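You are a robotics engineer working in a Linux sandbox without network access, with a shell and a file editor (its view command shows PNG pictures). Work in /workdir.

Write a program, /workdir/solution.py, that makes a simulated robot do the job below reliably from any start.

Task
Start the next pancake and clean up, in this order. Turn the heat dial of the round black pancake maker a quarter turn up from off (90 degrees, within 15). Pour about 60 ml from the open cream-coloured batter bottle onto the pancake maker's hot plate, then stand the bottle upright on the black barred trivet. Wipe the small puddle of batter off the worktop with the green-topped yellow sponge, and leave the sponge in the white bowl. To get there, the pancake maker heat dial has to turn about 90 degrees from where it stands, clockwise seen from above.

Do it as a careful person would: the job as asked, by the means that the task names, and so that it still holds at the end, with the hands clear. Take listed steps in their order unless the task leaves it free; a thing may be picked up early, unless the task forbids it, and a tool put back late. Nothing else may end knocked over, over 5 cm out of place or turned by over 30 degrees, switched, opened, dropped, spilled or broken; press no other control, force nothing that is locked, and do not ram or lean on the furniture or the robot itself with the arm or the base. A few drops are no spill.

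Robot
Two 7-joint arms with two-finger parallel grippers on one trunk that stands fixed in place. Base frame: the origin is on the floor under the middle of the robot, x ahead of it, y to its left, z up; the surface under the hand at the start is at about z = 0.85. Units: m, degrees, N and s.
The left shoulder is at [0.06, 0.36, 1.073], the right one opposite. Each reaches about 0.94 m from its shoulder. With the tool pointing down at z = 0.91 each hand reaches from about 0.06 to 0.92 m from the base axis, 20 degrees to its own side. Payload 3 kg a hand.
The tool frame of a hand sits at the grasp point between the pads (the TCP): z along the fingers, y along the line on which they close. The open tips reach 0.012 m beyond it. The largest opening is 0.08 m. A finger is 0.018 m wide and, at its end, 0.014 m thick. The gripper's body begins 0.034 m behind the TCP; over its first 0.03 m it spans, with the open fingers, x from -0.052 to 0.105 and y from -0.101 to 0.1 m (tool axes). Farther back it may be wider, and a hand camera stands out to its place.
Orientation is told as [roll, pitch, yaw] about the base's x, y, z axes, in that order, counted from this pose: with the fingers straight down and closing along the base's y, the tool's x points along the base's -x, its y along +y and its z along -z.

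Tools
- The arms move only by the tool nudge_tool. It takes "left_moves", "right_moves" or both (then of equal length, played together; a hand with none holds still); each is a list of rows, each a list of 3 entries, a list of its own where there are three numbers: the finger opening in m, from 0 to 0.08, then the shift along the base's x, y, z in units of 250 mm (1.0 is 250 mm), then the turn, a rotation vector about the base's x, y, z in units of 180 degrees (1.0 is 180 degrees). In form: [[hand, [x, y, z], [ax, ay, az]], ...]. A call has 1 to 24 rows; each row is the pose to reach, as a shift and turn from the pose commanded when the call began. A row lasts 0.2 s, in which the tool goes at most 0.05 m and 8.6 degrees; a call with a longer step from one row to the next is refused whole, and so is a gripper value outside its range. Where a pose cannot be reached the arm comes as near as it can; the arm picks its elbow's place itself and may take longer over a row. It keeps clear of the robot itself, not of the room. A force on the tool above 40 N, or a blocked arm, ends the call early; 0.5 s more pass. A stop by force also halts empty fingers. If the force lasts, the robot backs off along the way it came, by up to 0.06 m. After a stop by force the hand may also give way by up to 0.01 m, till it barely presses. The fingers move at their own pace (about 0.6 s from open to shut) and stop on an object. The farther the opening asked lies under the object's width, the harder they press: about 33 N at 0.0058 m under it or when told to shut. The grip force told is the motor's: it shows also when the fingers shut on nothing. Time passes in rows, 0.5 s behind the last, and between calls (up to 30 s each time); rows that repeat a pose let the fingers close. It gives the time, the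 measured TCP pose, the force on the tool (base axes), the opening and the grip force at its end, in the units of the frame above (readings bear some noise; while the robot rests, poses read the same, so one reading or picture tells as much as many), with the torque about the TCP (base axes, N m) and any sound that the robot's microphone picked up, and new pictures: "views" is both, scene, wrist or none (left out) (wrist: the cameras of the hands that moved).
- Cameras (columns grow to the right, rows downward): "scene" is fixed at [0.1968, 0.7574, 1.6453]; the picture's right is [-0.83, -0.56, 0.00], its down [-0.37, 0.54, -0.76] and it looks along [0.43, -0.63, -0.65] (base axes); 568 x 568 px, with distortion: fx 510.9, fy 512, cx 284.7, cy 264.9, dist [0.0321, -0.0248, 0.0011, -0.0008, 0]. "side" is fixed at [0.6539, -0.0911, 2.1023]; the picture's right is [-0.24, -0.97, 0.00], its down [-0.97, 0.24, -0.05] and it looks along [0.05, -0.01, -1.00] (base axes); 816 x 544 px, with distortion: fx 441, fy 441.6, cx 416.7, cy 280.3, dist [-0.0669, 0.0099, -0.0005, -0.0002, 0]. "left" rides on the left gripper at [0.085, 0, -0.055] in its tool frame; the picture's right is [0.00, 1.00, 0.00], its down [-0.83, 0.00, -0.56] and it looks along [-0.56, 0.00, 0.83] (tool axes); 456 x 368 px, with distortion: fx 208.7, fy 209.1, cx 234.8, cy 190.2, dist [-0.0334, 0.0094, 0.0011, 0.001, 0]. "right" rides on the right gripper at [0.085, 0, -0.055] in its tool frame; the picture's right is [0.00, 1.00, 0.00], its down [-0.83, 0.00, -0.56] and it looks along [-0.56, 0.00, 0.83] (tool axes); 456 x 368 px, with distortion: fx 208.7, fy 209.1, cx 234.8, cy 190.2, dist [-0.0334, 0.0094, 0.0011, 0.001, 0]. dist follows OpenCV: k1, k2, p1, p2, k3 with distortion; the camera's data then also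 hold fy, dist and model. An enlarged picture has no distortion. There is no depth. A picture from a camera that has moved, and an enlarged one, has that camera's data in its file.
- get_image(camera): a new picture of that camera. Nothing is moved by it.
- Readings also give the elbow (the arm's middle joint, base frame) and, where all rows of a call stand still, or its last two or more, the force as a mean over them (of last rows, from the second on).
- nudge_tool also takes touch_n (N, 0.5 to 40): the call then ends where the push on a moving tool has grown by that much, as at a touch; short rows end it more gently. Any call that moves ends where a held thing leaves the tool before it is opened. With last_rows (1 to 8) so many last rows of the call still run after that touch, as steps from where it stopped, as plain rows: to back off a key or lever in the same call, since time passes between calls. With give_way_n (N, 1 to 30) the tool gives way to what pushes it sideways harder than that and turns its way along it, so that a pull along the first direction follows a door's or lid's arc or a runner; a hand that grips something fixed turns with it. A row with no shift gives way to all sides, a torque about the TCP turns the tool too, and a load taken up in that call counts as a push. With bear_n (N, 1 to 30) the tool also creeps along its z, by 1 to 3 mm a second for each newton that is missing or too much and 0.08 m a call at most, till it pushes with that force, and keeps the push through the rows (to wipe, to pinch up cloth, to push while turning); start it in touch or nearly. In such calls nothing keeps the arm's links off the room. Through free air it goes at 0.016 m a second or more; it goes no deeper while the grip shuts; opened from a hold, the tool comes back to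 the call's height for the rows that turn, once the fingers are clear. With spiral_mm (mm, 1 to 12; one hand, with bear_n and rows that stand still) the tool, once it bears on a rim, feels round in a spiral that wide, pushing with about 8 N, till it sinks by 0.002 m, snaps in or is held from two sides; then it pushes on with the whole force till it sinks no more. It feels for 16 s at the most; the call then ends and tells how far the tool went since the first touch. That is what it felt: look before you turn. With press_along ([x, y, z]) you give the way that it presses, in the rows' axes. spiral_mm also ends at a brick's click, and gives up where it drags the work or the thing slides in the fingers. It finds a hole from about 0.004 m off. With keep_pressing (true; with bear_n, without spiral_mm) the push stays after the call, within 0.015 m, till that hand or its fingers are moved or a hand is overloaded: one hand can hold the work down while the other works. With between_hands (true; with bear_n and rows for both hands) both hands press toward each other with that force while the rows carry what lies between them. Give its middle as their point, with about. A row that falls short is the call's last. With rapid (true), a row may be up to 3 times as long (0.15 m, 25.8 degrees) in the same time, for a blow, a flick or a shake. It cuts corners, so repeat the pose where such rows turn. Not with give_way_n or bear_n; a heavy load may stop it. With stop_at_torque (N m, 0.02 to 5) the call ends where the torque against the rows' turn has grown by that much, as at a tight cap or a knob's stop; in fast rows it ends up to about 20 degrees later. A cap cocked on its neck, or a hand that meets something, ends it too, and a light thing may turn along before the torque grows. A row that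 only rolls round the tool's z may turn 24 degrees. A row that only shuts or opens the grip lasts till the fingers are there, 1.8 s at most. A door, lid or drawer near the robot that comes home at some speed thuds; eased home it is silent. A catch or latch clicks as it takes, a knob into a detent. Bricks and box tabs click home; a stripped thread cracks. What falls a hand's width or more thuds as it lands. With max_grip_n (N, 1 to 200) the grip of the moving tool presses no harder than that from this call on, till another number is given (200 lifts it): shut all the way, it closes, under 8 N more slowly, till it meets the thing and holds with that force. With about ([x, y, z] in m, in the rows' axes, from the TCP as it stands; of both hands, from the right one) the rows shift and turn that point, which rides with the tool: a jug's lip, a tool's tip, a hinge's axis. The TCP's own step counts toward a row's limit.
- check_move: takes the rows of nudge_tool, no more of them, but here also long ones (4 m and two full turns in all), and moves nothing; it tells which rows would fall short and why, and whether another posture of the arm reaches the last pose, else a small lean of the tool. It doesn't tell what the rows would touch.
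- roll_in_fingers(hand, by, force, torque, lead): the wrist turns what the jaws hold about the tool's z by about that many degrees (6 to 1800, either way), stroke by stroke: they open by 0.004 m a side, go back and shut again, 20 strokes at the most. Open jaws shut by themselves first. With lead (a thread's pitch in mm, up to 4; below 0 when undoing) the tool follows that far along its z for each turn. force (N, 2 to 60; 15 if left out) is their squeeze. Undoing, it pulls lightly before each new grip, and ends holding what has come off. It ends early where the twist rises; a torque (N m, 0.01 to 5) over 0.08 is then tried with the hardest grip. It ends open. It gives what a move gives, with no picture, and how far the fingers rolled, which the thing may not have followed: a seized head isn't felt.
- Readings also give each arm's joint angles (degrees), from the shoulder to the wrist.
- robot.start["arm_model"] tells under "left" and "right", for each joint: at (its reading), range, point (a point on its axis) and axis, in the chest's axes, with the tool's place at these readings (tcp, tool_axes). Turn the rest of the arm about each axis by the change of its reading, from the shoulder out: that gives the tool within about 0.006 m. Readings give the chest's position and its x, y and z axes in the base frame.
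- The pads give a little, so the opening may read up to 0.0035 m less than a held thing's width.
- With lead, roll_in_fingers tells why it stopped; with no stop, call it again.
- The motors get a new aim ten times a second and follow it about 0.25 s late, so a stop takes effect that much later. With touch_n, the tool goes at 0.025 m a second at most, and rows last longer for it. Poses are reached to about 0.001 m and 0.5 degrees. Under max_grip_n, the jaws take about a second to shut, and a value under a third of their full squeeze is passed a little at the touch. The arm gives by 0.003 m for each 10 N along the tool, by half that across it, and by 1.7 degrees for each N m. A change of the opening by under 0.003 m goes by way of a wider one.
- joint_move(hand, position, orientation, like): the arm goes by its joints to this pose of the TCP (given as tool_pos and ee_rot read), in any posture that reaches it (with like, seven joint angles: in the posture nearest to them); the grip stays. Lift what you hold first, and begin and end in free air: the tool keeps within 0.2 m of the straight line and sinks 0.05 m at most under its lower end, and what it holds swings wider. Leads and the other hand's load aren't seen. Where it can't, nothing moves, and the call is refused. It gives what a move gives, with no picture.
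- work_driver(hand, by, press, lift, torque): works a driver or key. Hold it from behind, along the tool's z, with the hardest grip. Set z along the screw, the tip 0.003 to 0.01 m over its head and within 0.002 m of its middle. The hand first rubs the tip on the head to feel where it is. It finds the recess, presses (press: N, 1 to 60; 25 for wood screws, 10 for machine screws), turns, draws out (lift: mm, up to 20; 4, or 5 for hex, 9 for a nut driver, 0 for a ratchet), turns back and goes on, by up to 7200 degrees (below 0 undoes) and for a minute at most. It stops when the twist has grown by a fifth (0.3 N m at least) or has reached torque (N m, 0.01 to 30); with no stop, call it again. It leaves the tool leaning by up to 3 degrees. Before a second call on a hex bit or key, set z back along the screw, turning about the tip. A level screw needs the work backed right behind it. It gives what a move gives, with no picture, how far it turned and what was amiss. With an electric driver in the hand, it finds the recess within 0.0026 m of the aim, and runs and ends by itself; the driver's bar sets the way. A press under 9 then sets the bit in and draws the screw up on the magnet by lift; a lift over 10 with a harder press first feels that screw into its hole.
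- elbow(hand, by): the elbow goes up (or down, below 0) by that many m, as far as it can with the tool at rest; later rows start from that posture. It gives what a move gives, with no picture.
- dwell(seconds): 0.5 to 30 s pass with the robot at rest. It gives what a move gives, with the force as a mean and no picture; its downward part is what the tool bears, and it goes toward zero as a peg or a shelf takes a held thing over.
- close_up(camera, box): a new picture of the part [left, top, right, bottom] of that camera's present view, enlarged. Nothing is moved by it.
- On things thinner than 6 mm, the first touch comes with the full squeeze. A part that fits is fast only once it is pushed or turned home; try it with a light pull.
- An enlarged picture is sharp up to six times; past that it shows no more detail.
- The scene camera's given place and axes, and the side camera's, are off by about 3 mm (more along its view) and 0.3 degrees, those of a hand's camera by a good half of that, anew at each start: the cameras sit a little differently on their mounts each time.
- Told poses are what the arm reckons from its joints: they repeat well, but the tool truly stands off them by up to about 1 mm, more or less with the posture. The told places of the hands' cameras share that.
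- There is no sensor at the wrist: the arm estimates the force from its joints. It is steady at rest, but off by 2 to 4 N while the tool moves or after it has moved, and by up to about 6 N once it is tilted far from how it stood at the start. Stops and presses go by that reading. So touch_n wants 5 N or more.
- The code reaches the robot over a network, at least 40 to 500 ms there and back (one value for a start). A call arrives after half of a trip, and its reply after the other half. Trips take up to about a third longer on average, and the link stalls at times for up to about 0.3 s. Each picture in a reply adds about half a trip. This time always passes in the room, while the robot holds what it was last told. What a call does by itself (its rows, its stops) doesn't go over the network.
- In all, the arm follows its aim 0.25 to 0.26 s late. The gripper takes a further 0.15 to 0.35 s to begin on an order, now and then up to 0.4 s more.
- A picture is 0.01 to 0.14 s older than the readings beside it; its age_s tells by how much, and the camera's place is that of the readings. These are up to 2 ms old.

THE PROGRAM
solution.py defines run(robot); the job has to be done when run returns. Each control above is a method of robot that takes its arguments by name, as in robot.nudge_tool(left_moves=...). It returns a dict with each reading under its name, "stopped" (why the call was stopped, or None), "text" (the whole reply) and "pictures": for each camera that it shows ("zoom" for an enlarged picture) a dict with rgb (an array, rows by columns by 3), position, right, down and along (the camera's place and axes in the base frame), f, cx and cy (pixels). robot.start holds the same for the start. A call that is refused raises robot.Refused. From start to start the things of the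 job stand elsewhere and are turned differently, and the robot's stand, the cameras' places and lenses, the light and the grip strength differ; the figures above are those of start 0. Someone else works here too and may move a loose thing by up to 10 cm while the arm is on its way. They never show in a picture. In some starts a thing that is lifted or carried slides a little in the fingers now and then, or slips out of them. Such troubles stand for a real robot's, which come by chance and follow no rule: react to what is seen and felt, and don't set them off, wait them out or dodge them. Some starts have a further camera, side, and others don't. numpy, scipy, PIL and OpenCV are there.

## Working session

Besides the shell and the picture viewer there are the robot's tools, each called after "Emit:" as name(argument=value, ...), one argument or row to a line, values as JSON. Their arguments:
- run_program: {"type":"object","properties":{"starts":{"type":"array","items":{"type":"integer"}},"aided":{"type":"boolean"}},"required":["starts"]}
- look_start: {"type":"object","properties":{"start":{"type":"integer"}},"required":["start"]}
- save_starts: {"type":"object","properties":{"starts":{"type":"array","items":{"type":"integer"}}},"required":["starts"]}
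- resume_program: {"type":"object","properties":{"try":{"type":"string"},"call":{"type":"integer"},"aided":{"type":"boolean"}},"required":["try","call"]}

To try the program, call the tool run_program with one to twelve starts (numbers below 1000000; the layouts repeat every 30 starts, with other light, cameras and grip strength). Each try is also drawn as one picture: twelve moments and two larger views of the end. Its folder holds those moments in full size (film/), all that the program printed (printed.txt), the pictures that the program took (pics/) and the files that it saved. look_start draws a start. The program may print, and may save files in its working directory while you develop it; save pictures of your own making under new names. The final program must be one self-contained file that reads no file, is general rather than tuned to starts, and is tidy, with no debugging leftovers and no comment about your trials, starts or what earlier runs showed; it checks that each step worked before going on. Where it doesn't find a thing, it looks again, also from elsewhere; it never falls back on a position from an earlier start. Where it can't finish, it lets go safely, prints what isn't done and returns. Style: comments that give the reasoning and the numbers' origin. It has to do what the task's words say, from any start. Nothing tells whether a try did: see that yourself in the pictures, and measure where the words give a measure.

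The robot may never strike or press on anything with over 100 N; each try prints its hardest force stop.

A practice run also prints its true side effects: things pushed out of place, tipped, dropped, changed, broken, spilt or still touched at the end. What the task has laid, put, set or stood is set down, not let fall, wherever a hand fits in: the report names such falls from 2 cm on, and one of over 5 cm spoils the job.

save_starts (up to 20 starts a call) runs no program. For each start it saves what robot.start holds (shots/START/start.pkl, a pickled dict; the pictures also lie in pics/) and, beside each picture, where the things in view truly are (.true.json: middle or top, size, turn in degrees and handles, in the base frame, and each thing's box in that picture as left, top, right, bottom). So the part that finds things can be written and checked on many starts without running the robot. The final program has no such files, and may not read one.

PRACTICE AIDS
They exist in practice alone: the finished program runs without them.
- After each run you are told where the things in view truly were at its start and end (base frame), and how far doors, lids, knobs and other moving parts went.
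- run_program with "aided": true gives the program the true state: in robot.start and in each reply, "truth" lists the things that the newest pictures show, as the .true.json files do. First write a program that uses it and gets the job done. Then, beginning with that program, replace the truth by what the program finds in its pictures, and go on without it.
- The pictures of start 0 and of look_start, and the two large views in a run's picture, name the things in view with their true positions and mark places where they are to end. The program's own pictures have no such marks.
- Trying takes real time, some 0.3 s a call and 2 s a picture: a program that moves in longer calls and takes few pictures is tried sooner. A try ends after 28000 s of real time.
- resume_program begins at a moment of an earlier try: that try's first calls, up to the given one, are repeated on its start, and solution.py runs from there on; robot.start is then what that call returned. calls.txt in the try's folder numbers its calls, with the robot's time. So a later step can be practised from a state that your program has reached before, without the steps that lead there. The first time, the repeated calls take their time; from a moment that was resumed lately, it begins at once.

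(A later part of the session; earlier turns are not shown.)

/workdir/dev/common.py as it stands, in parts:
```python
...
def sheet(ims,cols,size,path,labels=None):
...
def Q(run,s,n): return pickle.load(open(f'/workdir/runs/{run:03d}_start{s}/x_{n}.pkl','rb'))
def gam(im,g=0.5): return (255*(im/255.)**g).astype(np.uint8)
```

```bash
cd /workdir; ls; ls dev; ls runs | tail -20; cat dev/lib0.py; cat dev/e8.py
```

```text
dev
pics
runs
shots
solution.py
start0
view
common.py
e1.py
e2.py
e3.py
e4.py
e5.py
e6.py
e7.py
e8.py
k1.py
kin.py
lib0.py
list.py
m1.py
004_start0
005_start0
005_start4
006_start0
006_start4
007_start0
008_start0
009_start0
009_start1
009_start2
009_start5
010_start0
011_start120
011_start150
011_start180
011_start210
011_start240
011_start30
011_start60
011_start90
import numpy as np, cv2, pickle
from scipy.spatial.transform import Rotation as Rot
R0=np.diag([-1.,1.,-1.])
def rpy(r,p,y): return Rot.from_euler('xyz',[r,p,y],degrees=True).as_matrix()@R0
def unit(v): v=np.asarray(v,float); return v/np.linalg.norm(v)
def rot(axis,deg): return Rot.from_rotvec(unit(axis)*np.radians(deg)).as_matrix()
CAM=np.array([0.085,0,-0.055])
N=[0]
def keep(r,name):
    for c,p in r['pictures'].items():
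        N[0]+=1
        pickle.dump(p,open(f'x_{name}_{c}.pkl','wb'))
class Arm:
    def __init__(s,robot,side):
        s.robot=robot;s.side=side;s.take(robot.start);s.sync();s.g=min(0.08,s.open)
    def take(s,r):
        s.r=r;s.mp=np.array(r[s.side+'_tool_pos']);s.mR=rpy(*r[s.side+'_ee_rot']);s.open=r[s.side+'_opening']
        s.F=np.array(r[s.side+'_contact_force']);s.M=np.array(r[s.side+'_moment']);s.q=r[s.side+'_joint angles']
    def sync(s): s.p=s.mp.copy();s.R=s.mR.copy()
    def play(s,poses,**kw):
        for i in range(0,len(poses),24):
            ch=poses[i:i+24]
            rows=[[float(g),((p-s.p)/0.25).tolist(),(Rot.from_matrix(R@s.R.T).as_rotvec()/np.pi).tolist()] for p,R,g in ch]
            r=s.robot.nudge_tool(**{s.side+'_moves':rows},**kw)
            s.take(r);s.p,s.R,s.g=ch[-1]
            ex=[l for l in r['text'].split('\n') if not l.startswith(('left_','right_','chest','t:')) and 'joints allow' not in l]
            if ex: print('   EXTRA',ex)
            if any('short' in l for l in ex): s.sync()
            if r['stopped']:
                print('STOP',r['stopped']);s.sync();return r
        return r
    def go(s,p=None,R=None,g=None,step=0.04,turn=7,hold=0,**kw):
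        p=s.p if p is None else np.array(p,float);R=s.R if R is None else R;g=s.g if g is None else g
        rv=Rot.from_matrix(R@s.R.T).as_rotvec()
        n=max(1,int(np.ceil(max(np.linalg.norm(p-s.p)/step,np.degrees(np.linalg.norm(rv))/turn))))
        poses=[(s.p+(p-s.p)*k/n,Rot.from_rotvec(rv*k/n).as_matrix()@s.R,g) for k in range(1,n+1)]
        poses+=[poses[-1]]*hold
        r=s.play(poses,**kw)
        e=np.linalg.norm(s.mp-p);ea=np.degrees(np.linalg.norm(Rot.from_matrix(R@s.mR.T).as_rotvec()))
        print(f"t={r['t']} {s.side} at {s.mp} err {e*1000:.1f}mm {ea:.1f}deg open {s.open} gf {r[s.side+'_gripper_force']} F {s.F} M {s.M} q {s.q}")
        return r
    def cam_to(s,c,R,**kw): return s.go(np.array(c)-R@CAM,R,**kw)
def truth(r): 
    t=r['truth']
    if isinstance(t,dict): t=t.get('things',t)
    return {x['name']:x for x in t}

def frame(z,x):
    z=unit(z);x=unit(np.array(x)-z*np.dot(x,z));return np.c_[x,np.cross(z,x),z]
def azv(a): return np.array([np.cos(np.radians(a)),np.sin(np.radians(a)),0])
UP=np.array([0,0,1.])
def bt(r):
    t=truth(r).get('batter bottle')
    if t: print('    bottle',t['centre'],'tilt',t.get('tilt'),t.get('foot_top_z'),{k:v for k,v in t.items() if k not in('name','centre','tilt','foot_top_z','size','yaw')})
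CAM_AXES=np.array([[0,1,0],[-0.827,0,-0.562],[-0.562,0,0.827]]).T
def look(c,t,down):
    al=unit(np.array(t)-np.array(c));d=unit(np.array(down)-al*np.dot(down,al))
    return Rot.from_matrix(np.c_[np.cross(d,al),d,al]@CAM_AXES.T).as_matrix()
def K(p): return np.array([[p['f'],0,p['cx']],[0,p.get('fy',p['f']),p['cy']],[0,0,1.]])
def axes(p): return np.array([p['right'],p['down'],p['along']])
def proj(p,X):
    c=(np.array(X,float).reshape(-1,3)-p['position'])@axes(p).T
    x,y=c[:,0]/c[:,2],c[:,1]/c[:,2];k1,k2,p1,p2,k3=p.get('dist',np.zeros(5));r2=x*x+y*y
    k=1+r2*(k1+r2*(k2+r2*k3))
    return np.c_[p['f']*(x*k+2*p1*x*y+p2*(r2+2*x*x))+p['cx'],p.get('fy',p['f'])*(y*k+p1*(r2+2*y*y)+2*p2*x*y)+p['cy']]
def pool(p,pc):
    g=np.arange(-0.14,0.1401,0.001);X,Y=np.meshgrid(g,g)
    uv=proj(p,np.c_[X.ravel()+pc[0],Y.ravel()+pc[1],np.full(X.size,0.917)]).astype(np.float32).reshape(*X.shape,2)
    im=cv2.remap(p['rgb'],uv,None,cv2.INTER_LINEAR)
    m=((im[...,0]>150)&(np.hypot(X,Y)<0.138)).astype(np.uint8)
    m=cv2.morphologyEx(m,cv2.MORPH_OPEN,cv2.getStructuringElement(cv2.MORPH_ELLIPSE,(13,13)))
    return m.sum()/100
from scipy.ndimage import map_coordinates, gaussian_filter
from scipy.optimize import minimize
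def zoom_at(robot,cam,pic,X,half):
    u,v=proj(pic,X)[0]
    return robot.close_up(camera=cam,box=[int(u-half*1.24),int(v-half),int(u+half*1.24),int(v+half)])
def samp(g,uv): return map_coordinates(g,[uv[:,1],uv[:,0]],order=1,mode='nearest')
CIRC=np.array([azv(a) for a in range(0,360,4)])
def ringfit(p,m,Rin=0.040):
    g=np.log(gaussian_filter(p['rgb'].astype(float).mean(2),1.0)+10)
    def mouth(x):
        a=samp(g,proj(p,x+CIRC*0.0193));b=samp(g,proj(p,x+CIRC*0.0187));return -(a-b).mean()
    c=[m+[a,b,h] for a in np.arange(-.004,.0041,.0005) for b in np.arange(-.004,.0041,.0005) for h in np.arange(-.004,.0041,.002)]
    x=min(c,key=mouth);x=minimize(mouth,x,method='Nelder-Mead',options=dict(initial_simplex=np.r_[[x],x+np.eye(3)*0.0004],xatol=1e-5)).x
    g=np.log(gaussian_filter(p['rgb'][...,2].astype(float),1.0)+10)
    def ring(y):
        a,b,c=[samp(g,proj(p,y+CIRC*(Rin+d))) for d in(-0.0014,0,0.0014)]
        return -np.clip(np.minimum(b-a,b-c),-0.05,0.3).mean()
    c=[x+[a,b,-h] for a in np.arange(-.004,.0041,.001) for b in np.arange(-.004,.0041,.001) for h in np.arange(.125,.21,.003)]
    y=min(c,key=ring);o=minimize(ring,y,method='Nelder-Mead',options=dict(initial_simplex=np.r_[[y],y+np.eye(3)*0.0005],xatol=1e-5))
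    return x,o.x,-o.fun,(0.212-(x[2]-o.x[2]))*np.pi*0.041**2*1e6
def run(robot):
    rng=np.random.default_rng(int(robot.start['left_tool_pos'][0]*1e4))
    A1=rng.uniform(60,150);DL=rng.uniform(-0.5,0.7)
    T=truth(robot.start)
    L=Arm(robot,'left');A=Arm(robot,'right')
    ax=unit([0.38,-0.12,-0.92]);pv=np.array([0.508,0.341,0.888])
    R=frame(ax,azv(253))
    L.go(pv-ax*0.2,R,0.03)
    L.go(pv-ax*0.05)
    r=L.go(pv-ax*0.0195,step=0.01)
    r=L.go(g=0,max_grip_n=15)
    r=L.go(R=rot(ax,90)@R,turn=8)
    L.go(g=0.03,max_grip_n=200)
    r=L.go(pv-ax*0.12)
    pc=np.array([0.659,0.295,0.916])+azv(-17)*0.023
    RL=rpy(0,34,70);watch=pc+[0,0.1,0.34]
    L.cam_to(watch,RL,g=0.08)
    c=np.array([0.541,0.017,0.945])
    z=azv(-25);R=frame(z,UP)
    A.go([0.5,-0.15,1.2],rpy(0,0,110))
    A.go(c-z*0.08+UP*0.2,R,0.08)
    r=A.go(c-z*0.08,views='wrist');keep(r,'pre');bt(r)
    c[:2]=truth(r)['batter bottle']['centre'][:2]
    A.go(c-z*0.07)
    r=A.go(c-z*0.022,step=0.01)
    r=A.go(g=0,hold=2)
    r=A.go(A.p+UP*0.1,step=0.015,views='wrist');keep(r,'held');bt(r)
    az=0;z=azv(az);R=frame(z,UP);dd=azv(az+90)
    def pose(th):
        p=pc-dd*0.135-z*0.03;p[2]=1.04
        return p,rot(z,-th)@R
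    r=A.go(*pose(0),step=0.025,views='wrist');bt(r)
    m=np.array(truth(r)['batter bottle']['centre'])+UP*0.106
    def level(n):
        L.cam_to(m+UP*0.11,RL)
        r=L.cam_to(m+UP*0.06,RL,views='wrist')
        r=zoom_at(robot,'left',r['pictures']['left'],m,56);keep(r,n)
    level('l0');L.cam_to(watch,RL)
    A.play([(*pose(a),0) for a in np.r_[5:81:5,83,85]])
    for a in np.arange(85.5,95,0.5):
        r=A.go(*pose(a),turn=1);mm=rpy(*r['right_ee_rot']);t=r['t']
        r=robot.get_image(camera='left');keep(r,f'p_{a}');ar=pool(r['pictures']['left'],pc);print('#',t,a,'tilt',np.degrees(np.arccos(mm[2,0])).round(2),'area',ar)
        if ar>A1 or A.open<0.05: break
    A.play([(*pose(a),0) for a in np.r_[a-3:0:-6,0]])
    r=robot.get_image(camera='left');print('# area',pool(r['pictures']['left'],pc));keep(r,'l1e')
    level('l1');L.cam_to(watch,RL)
    a+=DL
    r=A.play([(*pose(x),0) for x in np.r_[np.linspace(6,a-3,15),a-1,[a]*8]]);mm=rpy(*r['right_ee_rot'])
    print('#',r['t'],'second',a,'tilt',np.degrees(np.arccos(mm[2,0])).round(2))
    A.play([(*pose(a),0) for a in np.r_[a-3:0:-6,0]])
    r=robot.get_image(camera='left');print('# area',pool(r['pictures']['left'],pc));keep(r,'l2e')
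    level('l2')
    print('\n'*2500)
```

```bash
cd /workdir; cat dev/common.py; cat dev/kin.py; ls runs/011_start30; cat runs/011_start30/printed.txt | grep -v '^$' | head -100
```

```text
import pickle,json,glob,numpy as np,cv2
def load(s):
    d=pickle.load(open(f'/workdir/shots/{s}/start.pkl','rb'))
    T={}
    for f in glob.glob(f'/workdir/shots/{s}/pics/*.true.json'):
        for t in json.load(open(f))['things']: T[t['name']]=t
    return d,T
def sheet(ims,cols,size,path,labels=None):
    w,h=size
    rows=(len(ims)+cols-1)//cols
    S=np.zeros((rows*h,cols*w,3),np.uint8)
    for i,im in enumerate(ims):
        k=min(w/im.shape[1],h/im.shape[0])
        im=cv2.resize(im,None,fx=k,fy=k,interpolation=cv2.INTER_AREA if k<1 else cv2.INTER_CUBIC)[:h,:w].copy()
        if labels: cv2.putText(im,str(labels[i]),(4,18),0,0.6,(255,0,0),2)
        S[i//cols*h:i//cols*h+im.shape[0],i%cols*w:i%cols*w+im.shape[1]]=im
    cv2.imwrite(path,S[...,::-1])
def K(p): return np.array([[p['f'],0,p['cx']],[0,p.get('fy',p['f']),p['cy']],[0,0,1.]])
def axes(p): return np.array([p['right'],p['down'],p['along']])
def rays(p,uv):
    uv=np.array(uv,float).reshape(-1,1,2)
    n=cv2.undistortPoints(uv,K(p),np.array(p.get('dist',np.zeros(5)),float)).reshape(-1,2)
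    d=np.c_[n,np.ones(len(n))]@axes(p)
    return d/np.linalg.norm(d,axis=1)[:,None]
def proj(p,X):
    c=(np.array(X,float).reshape(-1,3)-p['position'])@axes(p).T
    return cv2.projectPoints(c,np.zeros(3),np.zeros(3),K(p),np.array(p.get('dist',np.zeros(5)),float))[0].reshape(-1,2)
def tri(obs):
    A=np.zeros((3,3));b=np.zeros(3)
    for p,uv in obs:
        d=rays(p,uv)[0];M=np.eye(3)-np.outer(d,d);A+=M;b+=M@p['position']
    return np.linalg.solve(A,b)
def P(run,n): return pickle.load(open(glob.glob(f'/workdir/runs/{run:03d}_*')[0]+f'/x_{n}.pkl','rb'))
def Q(run,s,n): return pickle.load(open(f'/workdir/runs/{run:03d}_start{s}/x_{n}.pkl','rb'))
def gam(im,g=0.5): return (255*(im/255.)**g).astype(np.uint8)
import numpy as np
from scipy.spatial.transform import Rotation as Rot
class Kin:
    def __init__(s,start,side):
        m=start['arm_model'][side];C=np.array(start['chest axes']).T;o=np.array(start['chest position'])
        s.at=np.radians(m['at']);s.lim=np.radians(m['range']);s.pt=np.array(m['point'])@C.T+o
        a=np.array(m['axis'])@C.T;s.ax=a/np.linalg.norm(a,axis=1)[:,None]
        s.tcp=C@m['tcp']+o;s.R=C@np.array(m['tool_axes']).T
    def fk(s,q):
        n=len(q);R=np.tile(np.eye(3),(n,1,1));t=np.zeros((n,3));P=[];A=[]
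        for j in range(7):
            p=R@s.pt[j]+t;P.append(p);A.append(R@s.ax[j])
            R=R@Rot.from_rotvec(np.outer(q[:,j]-s.at[j],s.ax[j])).as_matrix()
            t=p-R@s.pt[j]
        return R@s.tcp+t,R@s.R,np.stack(P,1),np.stack(A,1)
    def ik(s,p,R,q,it=40,pull=0.0):
        q=q.copy();mid=s.lim.mean(1);half=np.ptp(s.lim,axis=1)/2
        for i in range(it):
            tp,tR,P,A=s.fk(q)
            e=np.c_[p-tp,0.3*Rot.from_matrix(R@tR.transpose(0,2,1)).as_rotvec()]
            J=np.concatenate([np.cross(A,tp[:,None]-P),0.3*A],2).transpose(0,2,1)
            Ji=J.transpose(0,2,1)@np.linalg.inv(J@J.transpose(0,2,1)+1e-4*np.eye(6))
            dq=(Ji@e[...,None])[...,0]
            if pull and i<it-5:
                g=-pull*((q-mid)/half)**7
                dq+=g-(Ji@J@g[...,None])[...,0]
            dq/=np.maximum(1,np.abs(dq).max(1,keepdims=True)/0.4)
            q=np.clip(q+dq,s.lim[:,0],s.lim[:,1])
        return q,np.linalg.norm(e,axis=1)
    def margin(s,q): return np.degrees(np.minimum(q-s.lim[:,0],s.lim[:,1]-q).min(1))
    def best(s,p,R,n=40,zmin=0.94):
        rng=np.random.default_rng(0)
        q=rng.uniform(s.lim[:,0],s.lim[:,1],(n,7));q[:,:4]=np.radians([0,10,0,100])+rng.normal(0,0.5,(n,4))
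        q,e=s.ik(p,R,q,60,0.3)
        P=s.fk(q)[2]
        m=np.where((e<1e-3)&(P[:,5,2]>zmin)&(P[:,3,2]>1.1),s.margin(q),-1);i=m.argmax()
        return m[i],np.degrees(q[i]),P[i]
calls.txt
film
film.png
pics
printed.txt
solution.py
x_held_right.pkl
x_l0_zoom.pkl
x_l1_zoom.pkl
x_l1e_left.pkl
x_l2_zoom.pkl
x_l2e_left.pkl
x_p_85.5_left.pkl
x_p_86.0_left.pkl
x_p_86.5_left.pkl
x_p_87.0_left.pkl
x_p_87.5_left.pkl
x_p_88.0_left.pkl
x_p_88.5_left.pkl
x_p_89.0_left.pkl
x_p_89.5_left.pkl
x_p_90.0_left.pkl
x_p_90.5_left.pkl
x_p_91.0_left.pkl
x_p_91.5_left.pkl
x_p_92.0_left.pkl
x_p_92.5_left.pkl
x_pre_right.pkl
t=3.0 left at [0.4322 0.3645 1.0715] err 0.4mm 0.1deg open 0.0304 gf 0.1 F [ 1.2 -0.7  1.2] M [ 0.11 -0.03  0.07] q [-1.7, -43.6, -1.0, 164.8, 11.9, 37.1, 62.2]
t=4.6 left at [0.4884 0.3466 0.9343] err 0.9mm 0.2deg open 0.0304 gf 0.1 F [-0.5 -1.   1. ] M [ 0.01 -0.04  0.16] q [16.7, -10.6, -11.2, 162.6, 30.4, 5.5, 48.5]
t=6.1 left at [0.5003 0.3428 0.9065] err 0.9mm 0.2deg open 0.0304 gf 0.1 F [1.  0.4 0.5] M [-0.11  0.06  0.07] q [29.6, -2.6, -19.4, 157.6, 53.5, 2.6, 29.8]
t=8.4 left at [0.5005 0.3433 0.906 ] err 0.2mm 0.1deg open 0.0079 gf 23.9 F [1.1 0.2 0.7] M [ 0.04 -0.03  0.04] q [29.5, -2.5, -19.4, 157.5, 53.4, 2.6, 29.8]
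t=11.7 left at [0.5006 0.3431 0.906 ] err 0.3mm 0.2deg open 0.0079 gf 23.9 F [ 2.6 -1.2 -0.7] M [-0.02  0.12  0.04] q [34.4, -2.7, -24.6, 157.8, 51.2, 2.4, -58.4]
t=13.0 left at [0.5006 0.3431 0.9061] err 0.3mm 0.1deg open 0.03 gf 0.1 F [ 2.3 -1.4 -0.5] M [0.06 0.17 0.1 ] q [34.4, -2.7, -24.6, 157.8, 51.3, 2.4, -58.3]
t=15.2 left at [0.4632 0.3543 0.9975] err 1.4mm 0.2deg open 0.03 gf 0.0 F [ 0.6  0.9 -0.9] M [-0.15  0.    0.02] q [6.4, -27.2, -6.5, 165.9, 11.5, 19.1, -27.1]
t=19.8 left at [0.6946 0.4253 1.163 ] err 0.3mm 0.1deg open 0.0795 gf 0.1 F [2.  2.  0.2] M [-0.01  0.22 -0.16] q [-10.1, 28.8, -7.7, 65.9, 31.3, 105.8, 55.7]
t=23.8 right at [ 0.5    -0.1497  1.1999] err 0.3mm 0.3deg open 0.0799 gf 0.0 F [ 0.  -2.1 -0.2] M [ 0.25 -0.08  0.02] q [22.2, -13.5, 3.0, 114.5, 0.6, 78.8, -85.2]
t=27.6 right at [0.468  0.0514 1.1448] err 0.8mm 0.2deg open 0.0799 gf 0.0 F [ 0.1 -1.5  4.5] M [0.28 0.58 0.34] q [34.7, 9.4, 33.4, 120.8, -92.5, 95.5, -51.2]
t=29.5 right at [0.4684 0.0508 0.9448] err 0.2mm 0.0deg open 0.0799 gf 0.0 F [ 0.  -1.9  5.1] M [0.37 0.67 0.46] q [40.2, 33.6, 28.5, 118.8, -98.4, 102.9, -31.9]
    bottle [0.541, 0.017, 0.956] tilt 0 [0.85, 1.062] {}
t=30.7 right at [0.4775 0.0468 0.945 ] err 0.2mm 0.0deg open 0.0799 gf 0.1 F [-1.3 -1.1  3.8] M [0.19 0.64 0.33] q [39.5, 33.3, 27.9, 118.9, -99.2, 101.9, -32.2]
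t=32.5 right at [0.5209 0.0265 0.9451] err 0.3mm 0.1deg open 0.0799 gf 0.1 F [-2.4 -1.2  4.1] M [0.16 0.67 0.36] q [36.6, 32.9, 25.1, 118.6, -102.9, 97.7, -32.9]
t=34.7 right at [0.5208 0.0263 0.9452] err 0.3mm 0.0deg open 0.0769 gf 29.9 F [-2.6 -1.8  3.9] M [0.18 0.63 0.41] q [36.6, 32.8, 25.1, 118.6, -102.9, 97.7, -32.8]
t=36.9 right at [0.5211 0.0264 1.0448] err 0.2mm 0.2deg open 0.0769 gf 29.5 F [ 0.3 -2.3  0.2] M [0.3  0.77 0.36] q [34.7, 19.8, 26.8, 121.3, -99.3, 93.2, -41.6]
    bottle [0.541, 0.017, 1.055] tilt 0 [0.949, 1.162] {}
t=39.4 right at [0.6506 0.1533 1.0393] err 0.8mm 0.3deg open 0.0769 gf 29.4 F [ 0.2 -2.4  0. ] M [0.13 0.65 0.41] q [30.9, 36.4, 23.4, 96.7, -126.7, 68.1, -47.2]
    bottle [0.673, 0.154, 1.05] tilt 0 [0.944, 1.156] {}
t=41.4 left at [0.686  0.1909 1.1729] err 0.7mm 0.2deg open 0.0795 gf 0.0 F [ 1.4  2.  -0.6] M [-0.06  0.13 -0.1 ] q [5.6, 20.9, -0.6, 78.2, 32.8, 90.8, 72.7]
t=42.6 left at [0.6859 0.1905 1.1233] err 1.1mm 0.1deg open 0.0795 gf 0.0 F [-0.2  0.5 -0.5] M [ 0.04 -0.06 -0.09] q [5.9, 21.0, -0.4, 84.9, 33.2, 84.7, 69.2]
t=45.2 left at [0.6938 0.4256 1.1629] err 0.8mm 0.1deg open 0.0795 gf 0.0 F [ 1.9  0.3 -0.9] M [ 0.09  0.01 -0.23] q [-10.6, 28.6, -7.0, 66.3, 31.0, 105.6, 55.6]
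t=50.6 right at [0.6509 0.1534 1.04  ] err 0.2mm 0.3deg open 0.0769 gf 30.4 F [ 0.3 -0.8  0.3] M [0.13 0.83 0.2 ] q [38.5, 35.0, 13.9, 96.1, -123.3, 64.8, -130.4]
# 50.6 85.5 tilt 85.4 area 11.75
t=52.0 right at [0.651  0.1534 1.0401] err 0.2mm 0.4deg open 0.0769 gf 29.7 F [ 0.7 -1.2  0.6] M [0.14 0.86 0.23] q [38.5, 35.0, 13.9, 96.1, -123.4, 64.9, -130.7]
# 52.0 86.0 tilt 85.7 area 12.24
t=53.4 right at [0.6511 0.1534 1.0403] err 0.3mm 0.4deg open 0.0769 gf 29.3 F [ 1.  -0.8 -0.1] M [0.1  0.8  0.19] q [38.5, 34.9, 13.8, 96.1, -123.1, 64.6, -131.5]
# 53.4 86.5 tilt 86.3 area 12.74
t=54.8 right at [0.6513 0.1532 1.0402] err 0.4mm 0.2deg open 0.0769 gf 29.7 F [ 0.5 -1.4  0.3] M [0.11 0.82 0.29] q [38.6, 35.0, 13.7, 96.1, -123.3, 64.8, -131.9]
# 54.8 87.0 tilt 86.9 area 14.37
t=56.1 right at [0.6513 0.1533 1.0403] err 0.4mm 0.4deg open 0.0769 gf 29.8 F [ 0.2 -0.7  0.3] M [0.1  0.8  0.19] q [38.6, 34.9, 13.7, 96.0, -123.1, 64.5, -132.6]
# 56.1 87.5 tilt 87.5 area 14.75
t=57.8 right at [0.6512 0.1534 1.0394] err 0.6mm 0.3deg open 0.0769 gf 30.4 F [ 0.2 -0.2  0.7] M [0.11 0.85 0.17] q [38.7, 35.0, 13.6, 96.0, -123.2, 64.7, -132.8]
# 57.8 88.0 tilt 87.8 area 16.79
t=59.1 right at [0.6516 0.1532 1.04  ] err 0.6mm 0.2deg open 0.0769 gf 29.5 F [ 1.1 -0.4  0.3] M [0.09 0.82 0.17] q [38.8, 35.0, 13.4, 96.0, -123.4, 64.9, -133.3]
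# 59.1 88.5 tilt 88.5 area 16.74
t=60.5 right at [0.6516 0.1533 1.0401] err 0.6mm 0.2deg open 0.0769 gf 30.0 F [ 1.1 -0.3 -0.2] M [0.11 0.75 0.2 ] q [38.8, 35.0, 13.4, 96.0, -123.1, 64.6, -134.1]
# 60.5 89.0 tilt 89.1 area 17.09
t=61.8 right at [0.6511 0.1523 1.0401] err 1.0mm 0.2deg open 0.0769 gf 30.3 F [ 0.9 -0.2 -0.6] M [0.17 0.73 0.18] q [38.9, 34.8, 13.4, 96.3, -123.2, 64.7, -134.2]
# 61.8 89.5 tilt 89.4 area 17.17
t=63.2 right at [0.6512 0.1525 1.04  ] err 0.8mm 0.3deg open 0.0769 gf 29.9 F [ 0.5 -1.1  0.3] M [0.14 0.84 0.34] q [38.9, 34.8, 13.3, 96.2, -123.0, 64.5, -135.0]
# 63.2 90.0 tilt 90.1 area 18.37
t=64.7 right at [0.6513 0.1525 1.0403] err 0.9mm 0.2deg open 0.0769 gf 30.1 F [ 0.4 -1.3  0.5] M [0.14 0.84 0.33] q [38.9, 34.8, 13.3, 96.2, -123.1, 64.6, -135.2]
# 64.7 90.5 tilt 90.4 area 18.64
t=66.0 right at [0.6514 0.1525 1.0404] err 1.0mm 0.4deg open 0.0769 gf 29.7 F [ 0.5 -0.4  0.7] M [0.13 0.84 0.26] q [39.0, 34.8, 13.2, 96.2, -123.2, 64.7, -135.5]
# 66.0 91.0 tilt 90.7 area 19.19
t=67.5 right at [0.6512 0.1528 1.0403] err 0.6mm 0.2deg open 0.0769 gf 29.8 F [ 0.8 -0.5  1. ] M [0.04 0.82 0.27] q [39.1, 34.8, 13.1, 96.1, -123.1, 64.6, -136.4]
# 67.5 91.5 tilt 91.6 area 56.82
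t=68.9 right at [0.6513 0.1527 1.0396] err 0.8mm 0.2deg open 0.0769 gf 29.7 F [ 0.6 -1.3  2. ] M [0.09 0.85 0.37] q [39.2, 35.0, 13.0, 96.1, -123.2, 64.8, -136.6]
# 68.9 92.0 tilt 92.0 area 121.35
t=70.3 right at [0.6514 0.1528 1.0403] err 0.7mm 0.3deg open 0.0769 gf 29.6 F [ 0.5 -0.9  2. ] M [0.11 0.86 0.28] q [39.2, 34.8, 13.0, 96.1, -123.0, 64.5, -137.5]
# 70.3 92.5 tilt 92.7 area 140.0
# area 267.38
t=77.1 left at [0.6861 0.1914 1.1728] err 0.5mm 0.2deg open 0.0795 gf 0.1 F [-0.5  0.8 -0.8] M [ 0.01 -0.07 -0.02] q [5.1, 20.9, 0.1, 78.3, 32.5, 90.6, 72.8]
t=78.5 left at [0.6866 0.1913 1.1233] err 0.4mm 0.0deg open 0.0795 gf 0.0 F [ 0.3  0.1 -2.3] M [-0.12  0.09 -0.14] q [5.4, 21.1, 0.2, 84.8, 32.9, 84.7, 69.3]
t=81.0 left at [0.6942 0.425  1.1628] err 0.7mm 0.1deg open 0.0795 gf 0.1 F [-0.2  0.6 -0.6] M [ 0.   -0.02 -0.06] q [-11.0, 28.6, -6.5, 66.2, 30.8, 105.5, 55.8]
# 86.6 second 92.95677827818241 tilt 92.7
# area 303.55
t=92.9 left at [0.6866 0.1919 1.1728] err 0.6mm 0.2deg open 0.0795 gf 0.1 F [-0.3  0.4 -0.2] M [ 0.05  0.02 -0.11] q [4.7, 20.9, 0.6, 78.2, 32.4, 90.6, 72.9]
t=94.2 left at [0.6865 0.1912 1.1229] err 0.1mm 0.0deg open 0.0795 gf 0.1 F [0.  1.2 0.2] M [-0.02 -0.05  0.02] q [5.0, 21.1, 0.7, 84.8, 32.7, 84.6, 69.4]
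```

```bash
cd /workdir/dev; cat > a1.py <<'E'
from common import *
S=[30,60,90,120,150,180,210,240]
ims=[];lab=[]
for s in S[:4]:
    for n in ['l0_zoom','l1_zoom','l2_zoom','l1e_left']:
        p=Q(11,s,n);ims.append(gam(p['rgb'],0.7));lab.append(f'{s} {n}')
sheet(ims,4,(456,373),'/workdir/view/a.png',lab)
ims=[];lab=[]
for s in S[4:]:
    for n in ['l0_zoom','l1_zoom','l2_zoom','l1e_left']:
        p=Q(11,s,n);ims.append(gam(p['rgb'],0.7));lab.append(f'{s} {n}')
sheet(ims,4,(456,373),'/workdir/view/b.png',lab)
E
python a1.py
```

```text
(no output)
```

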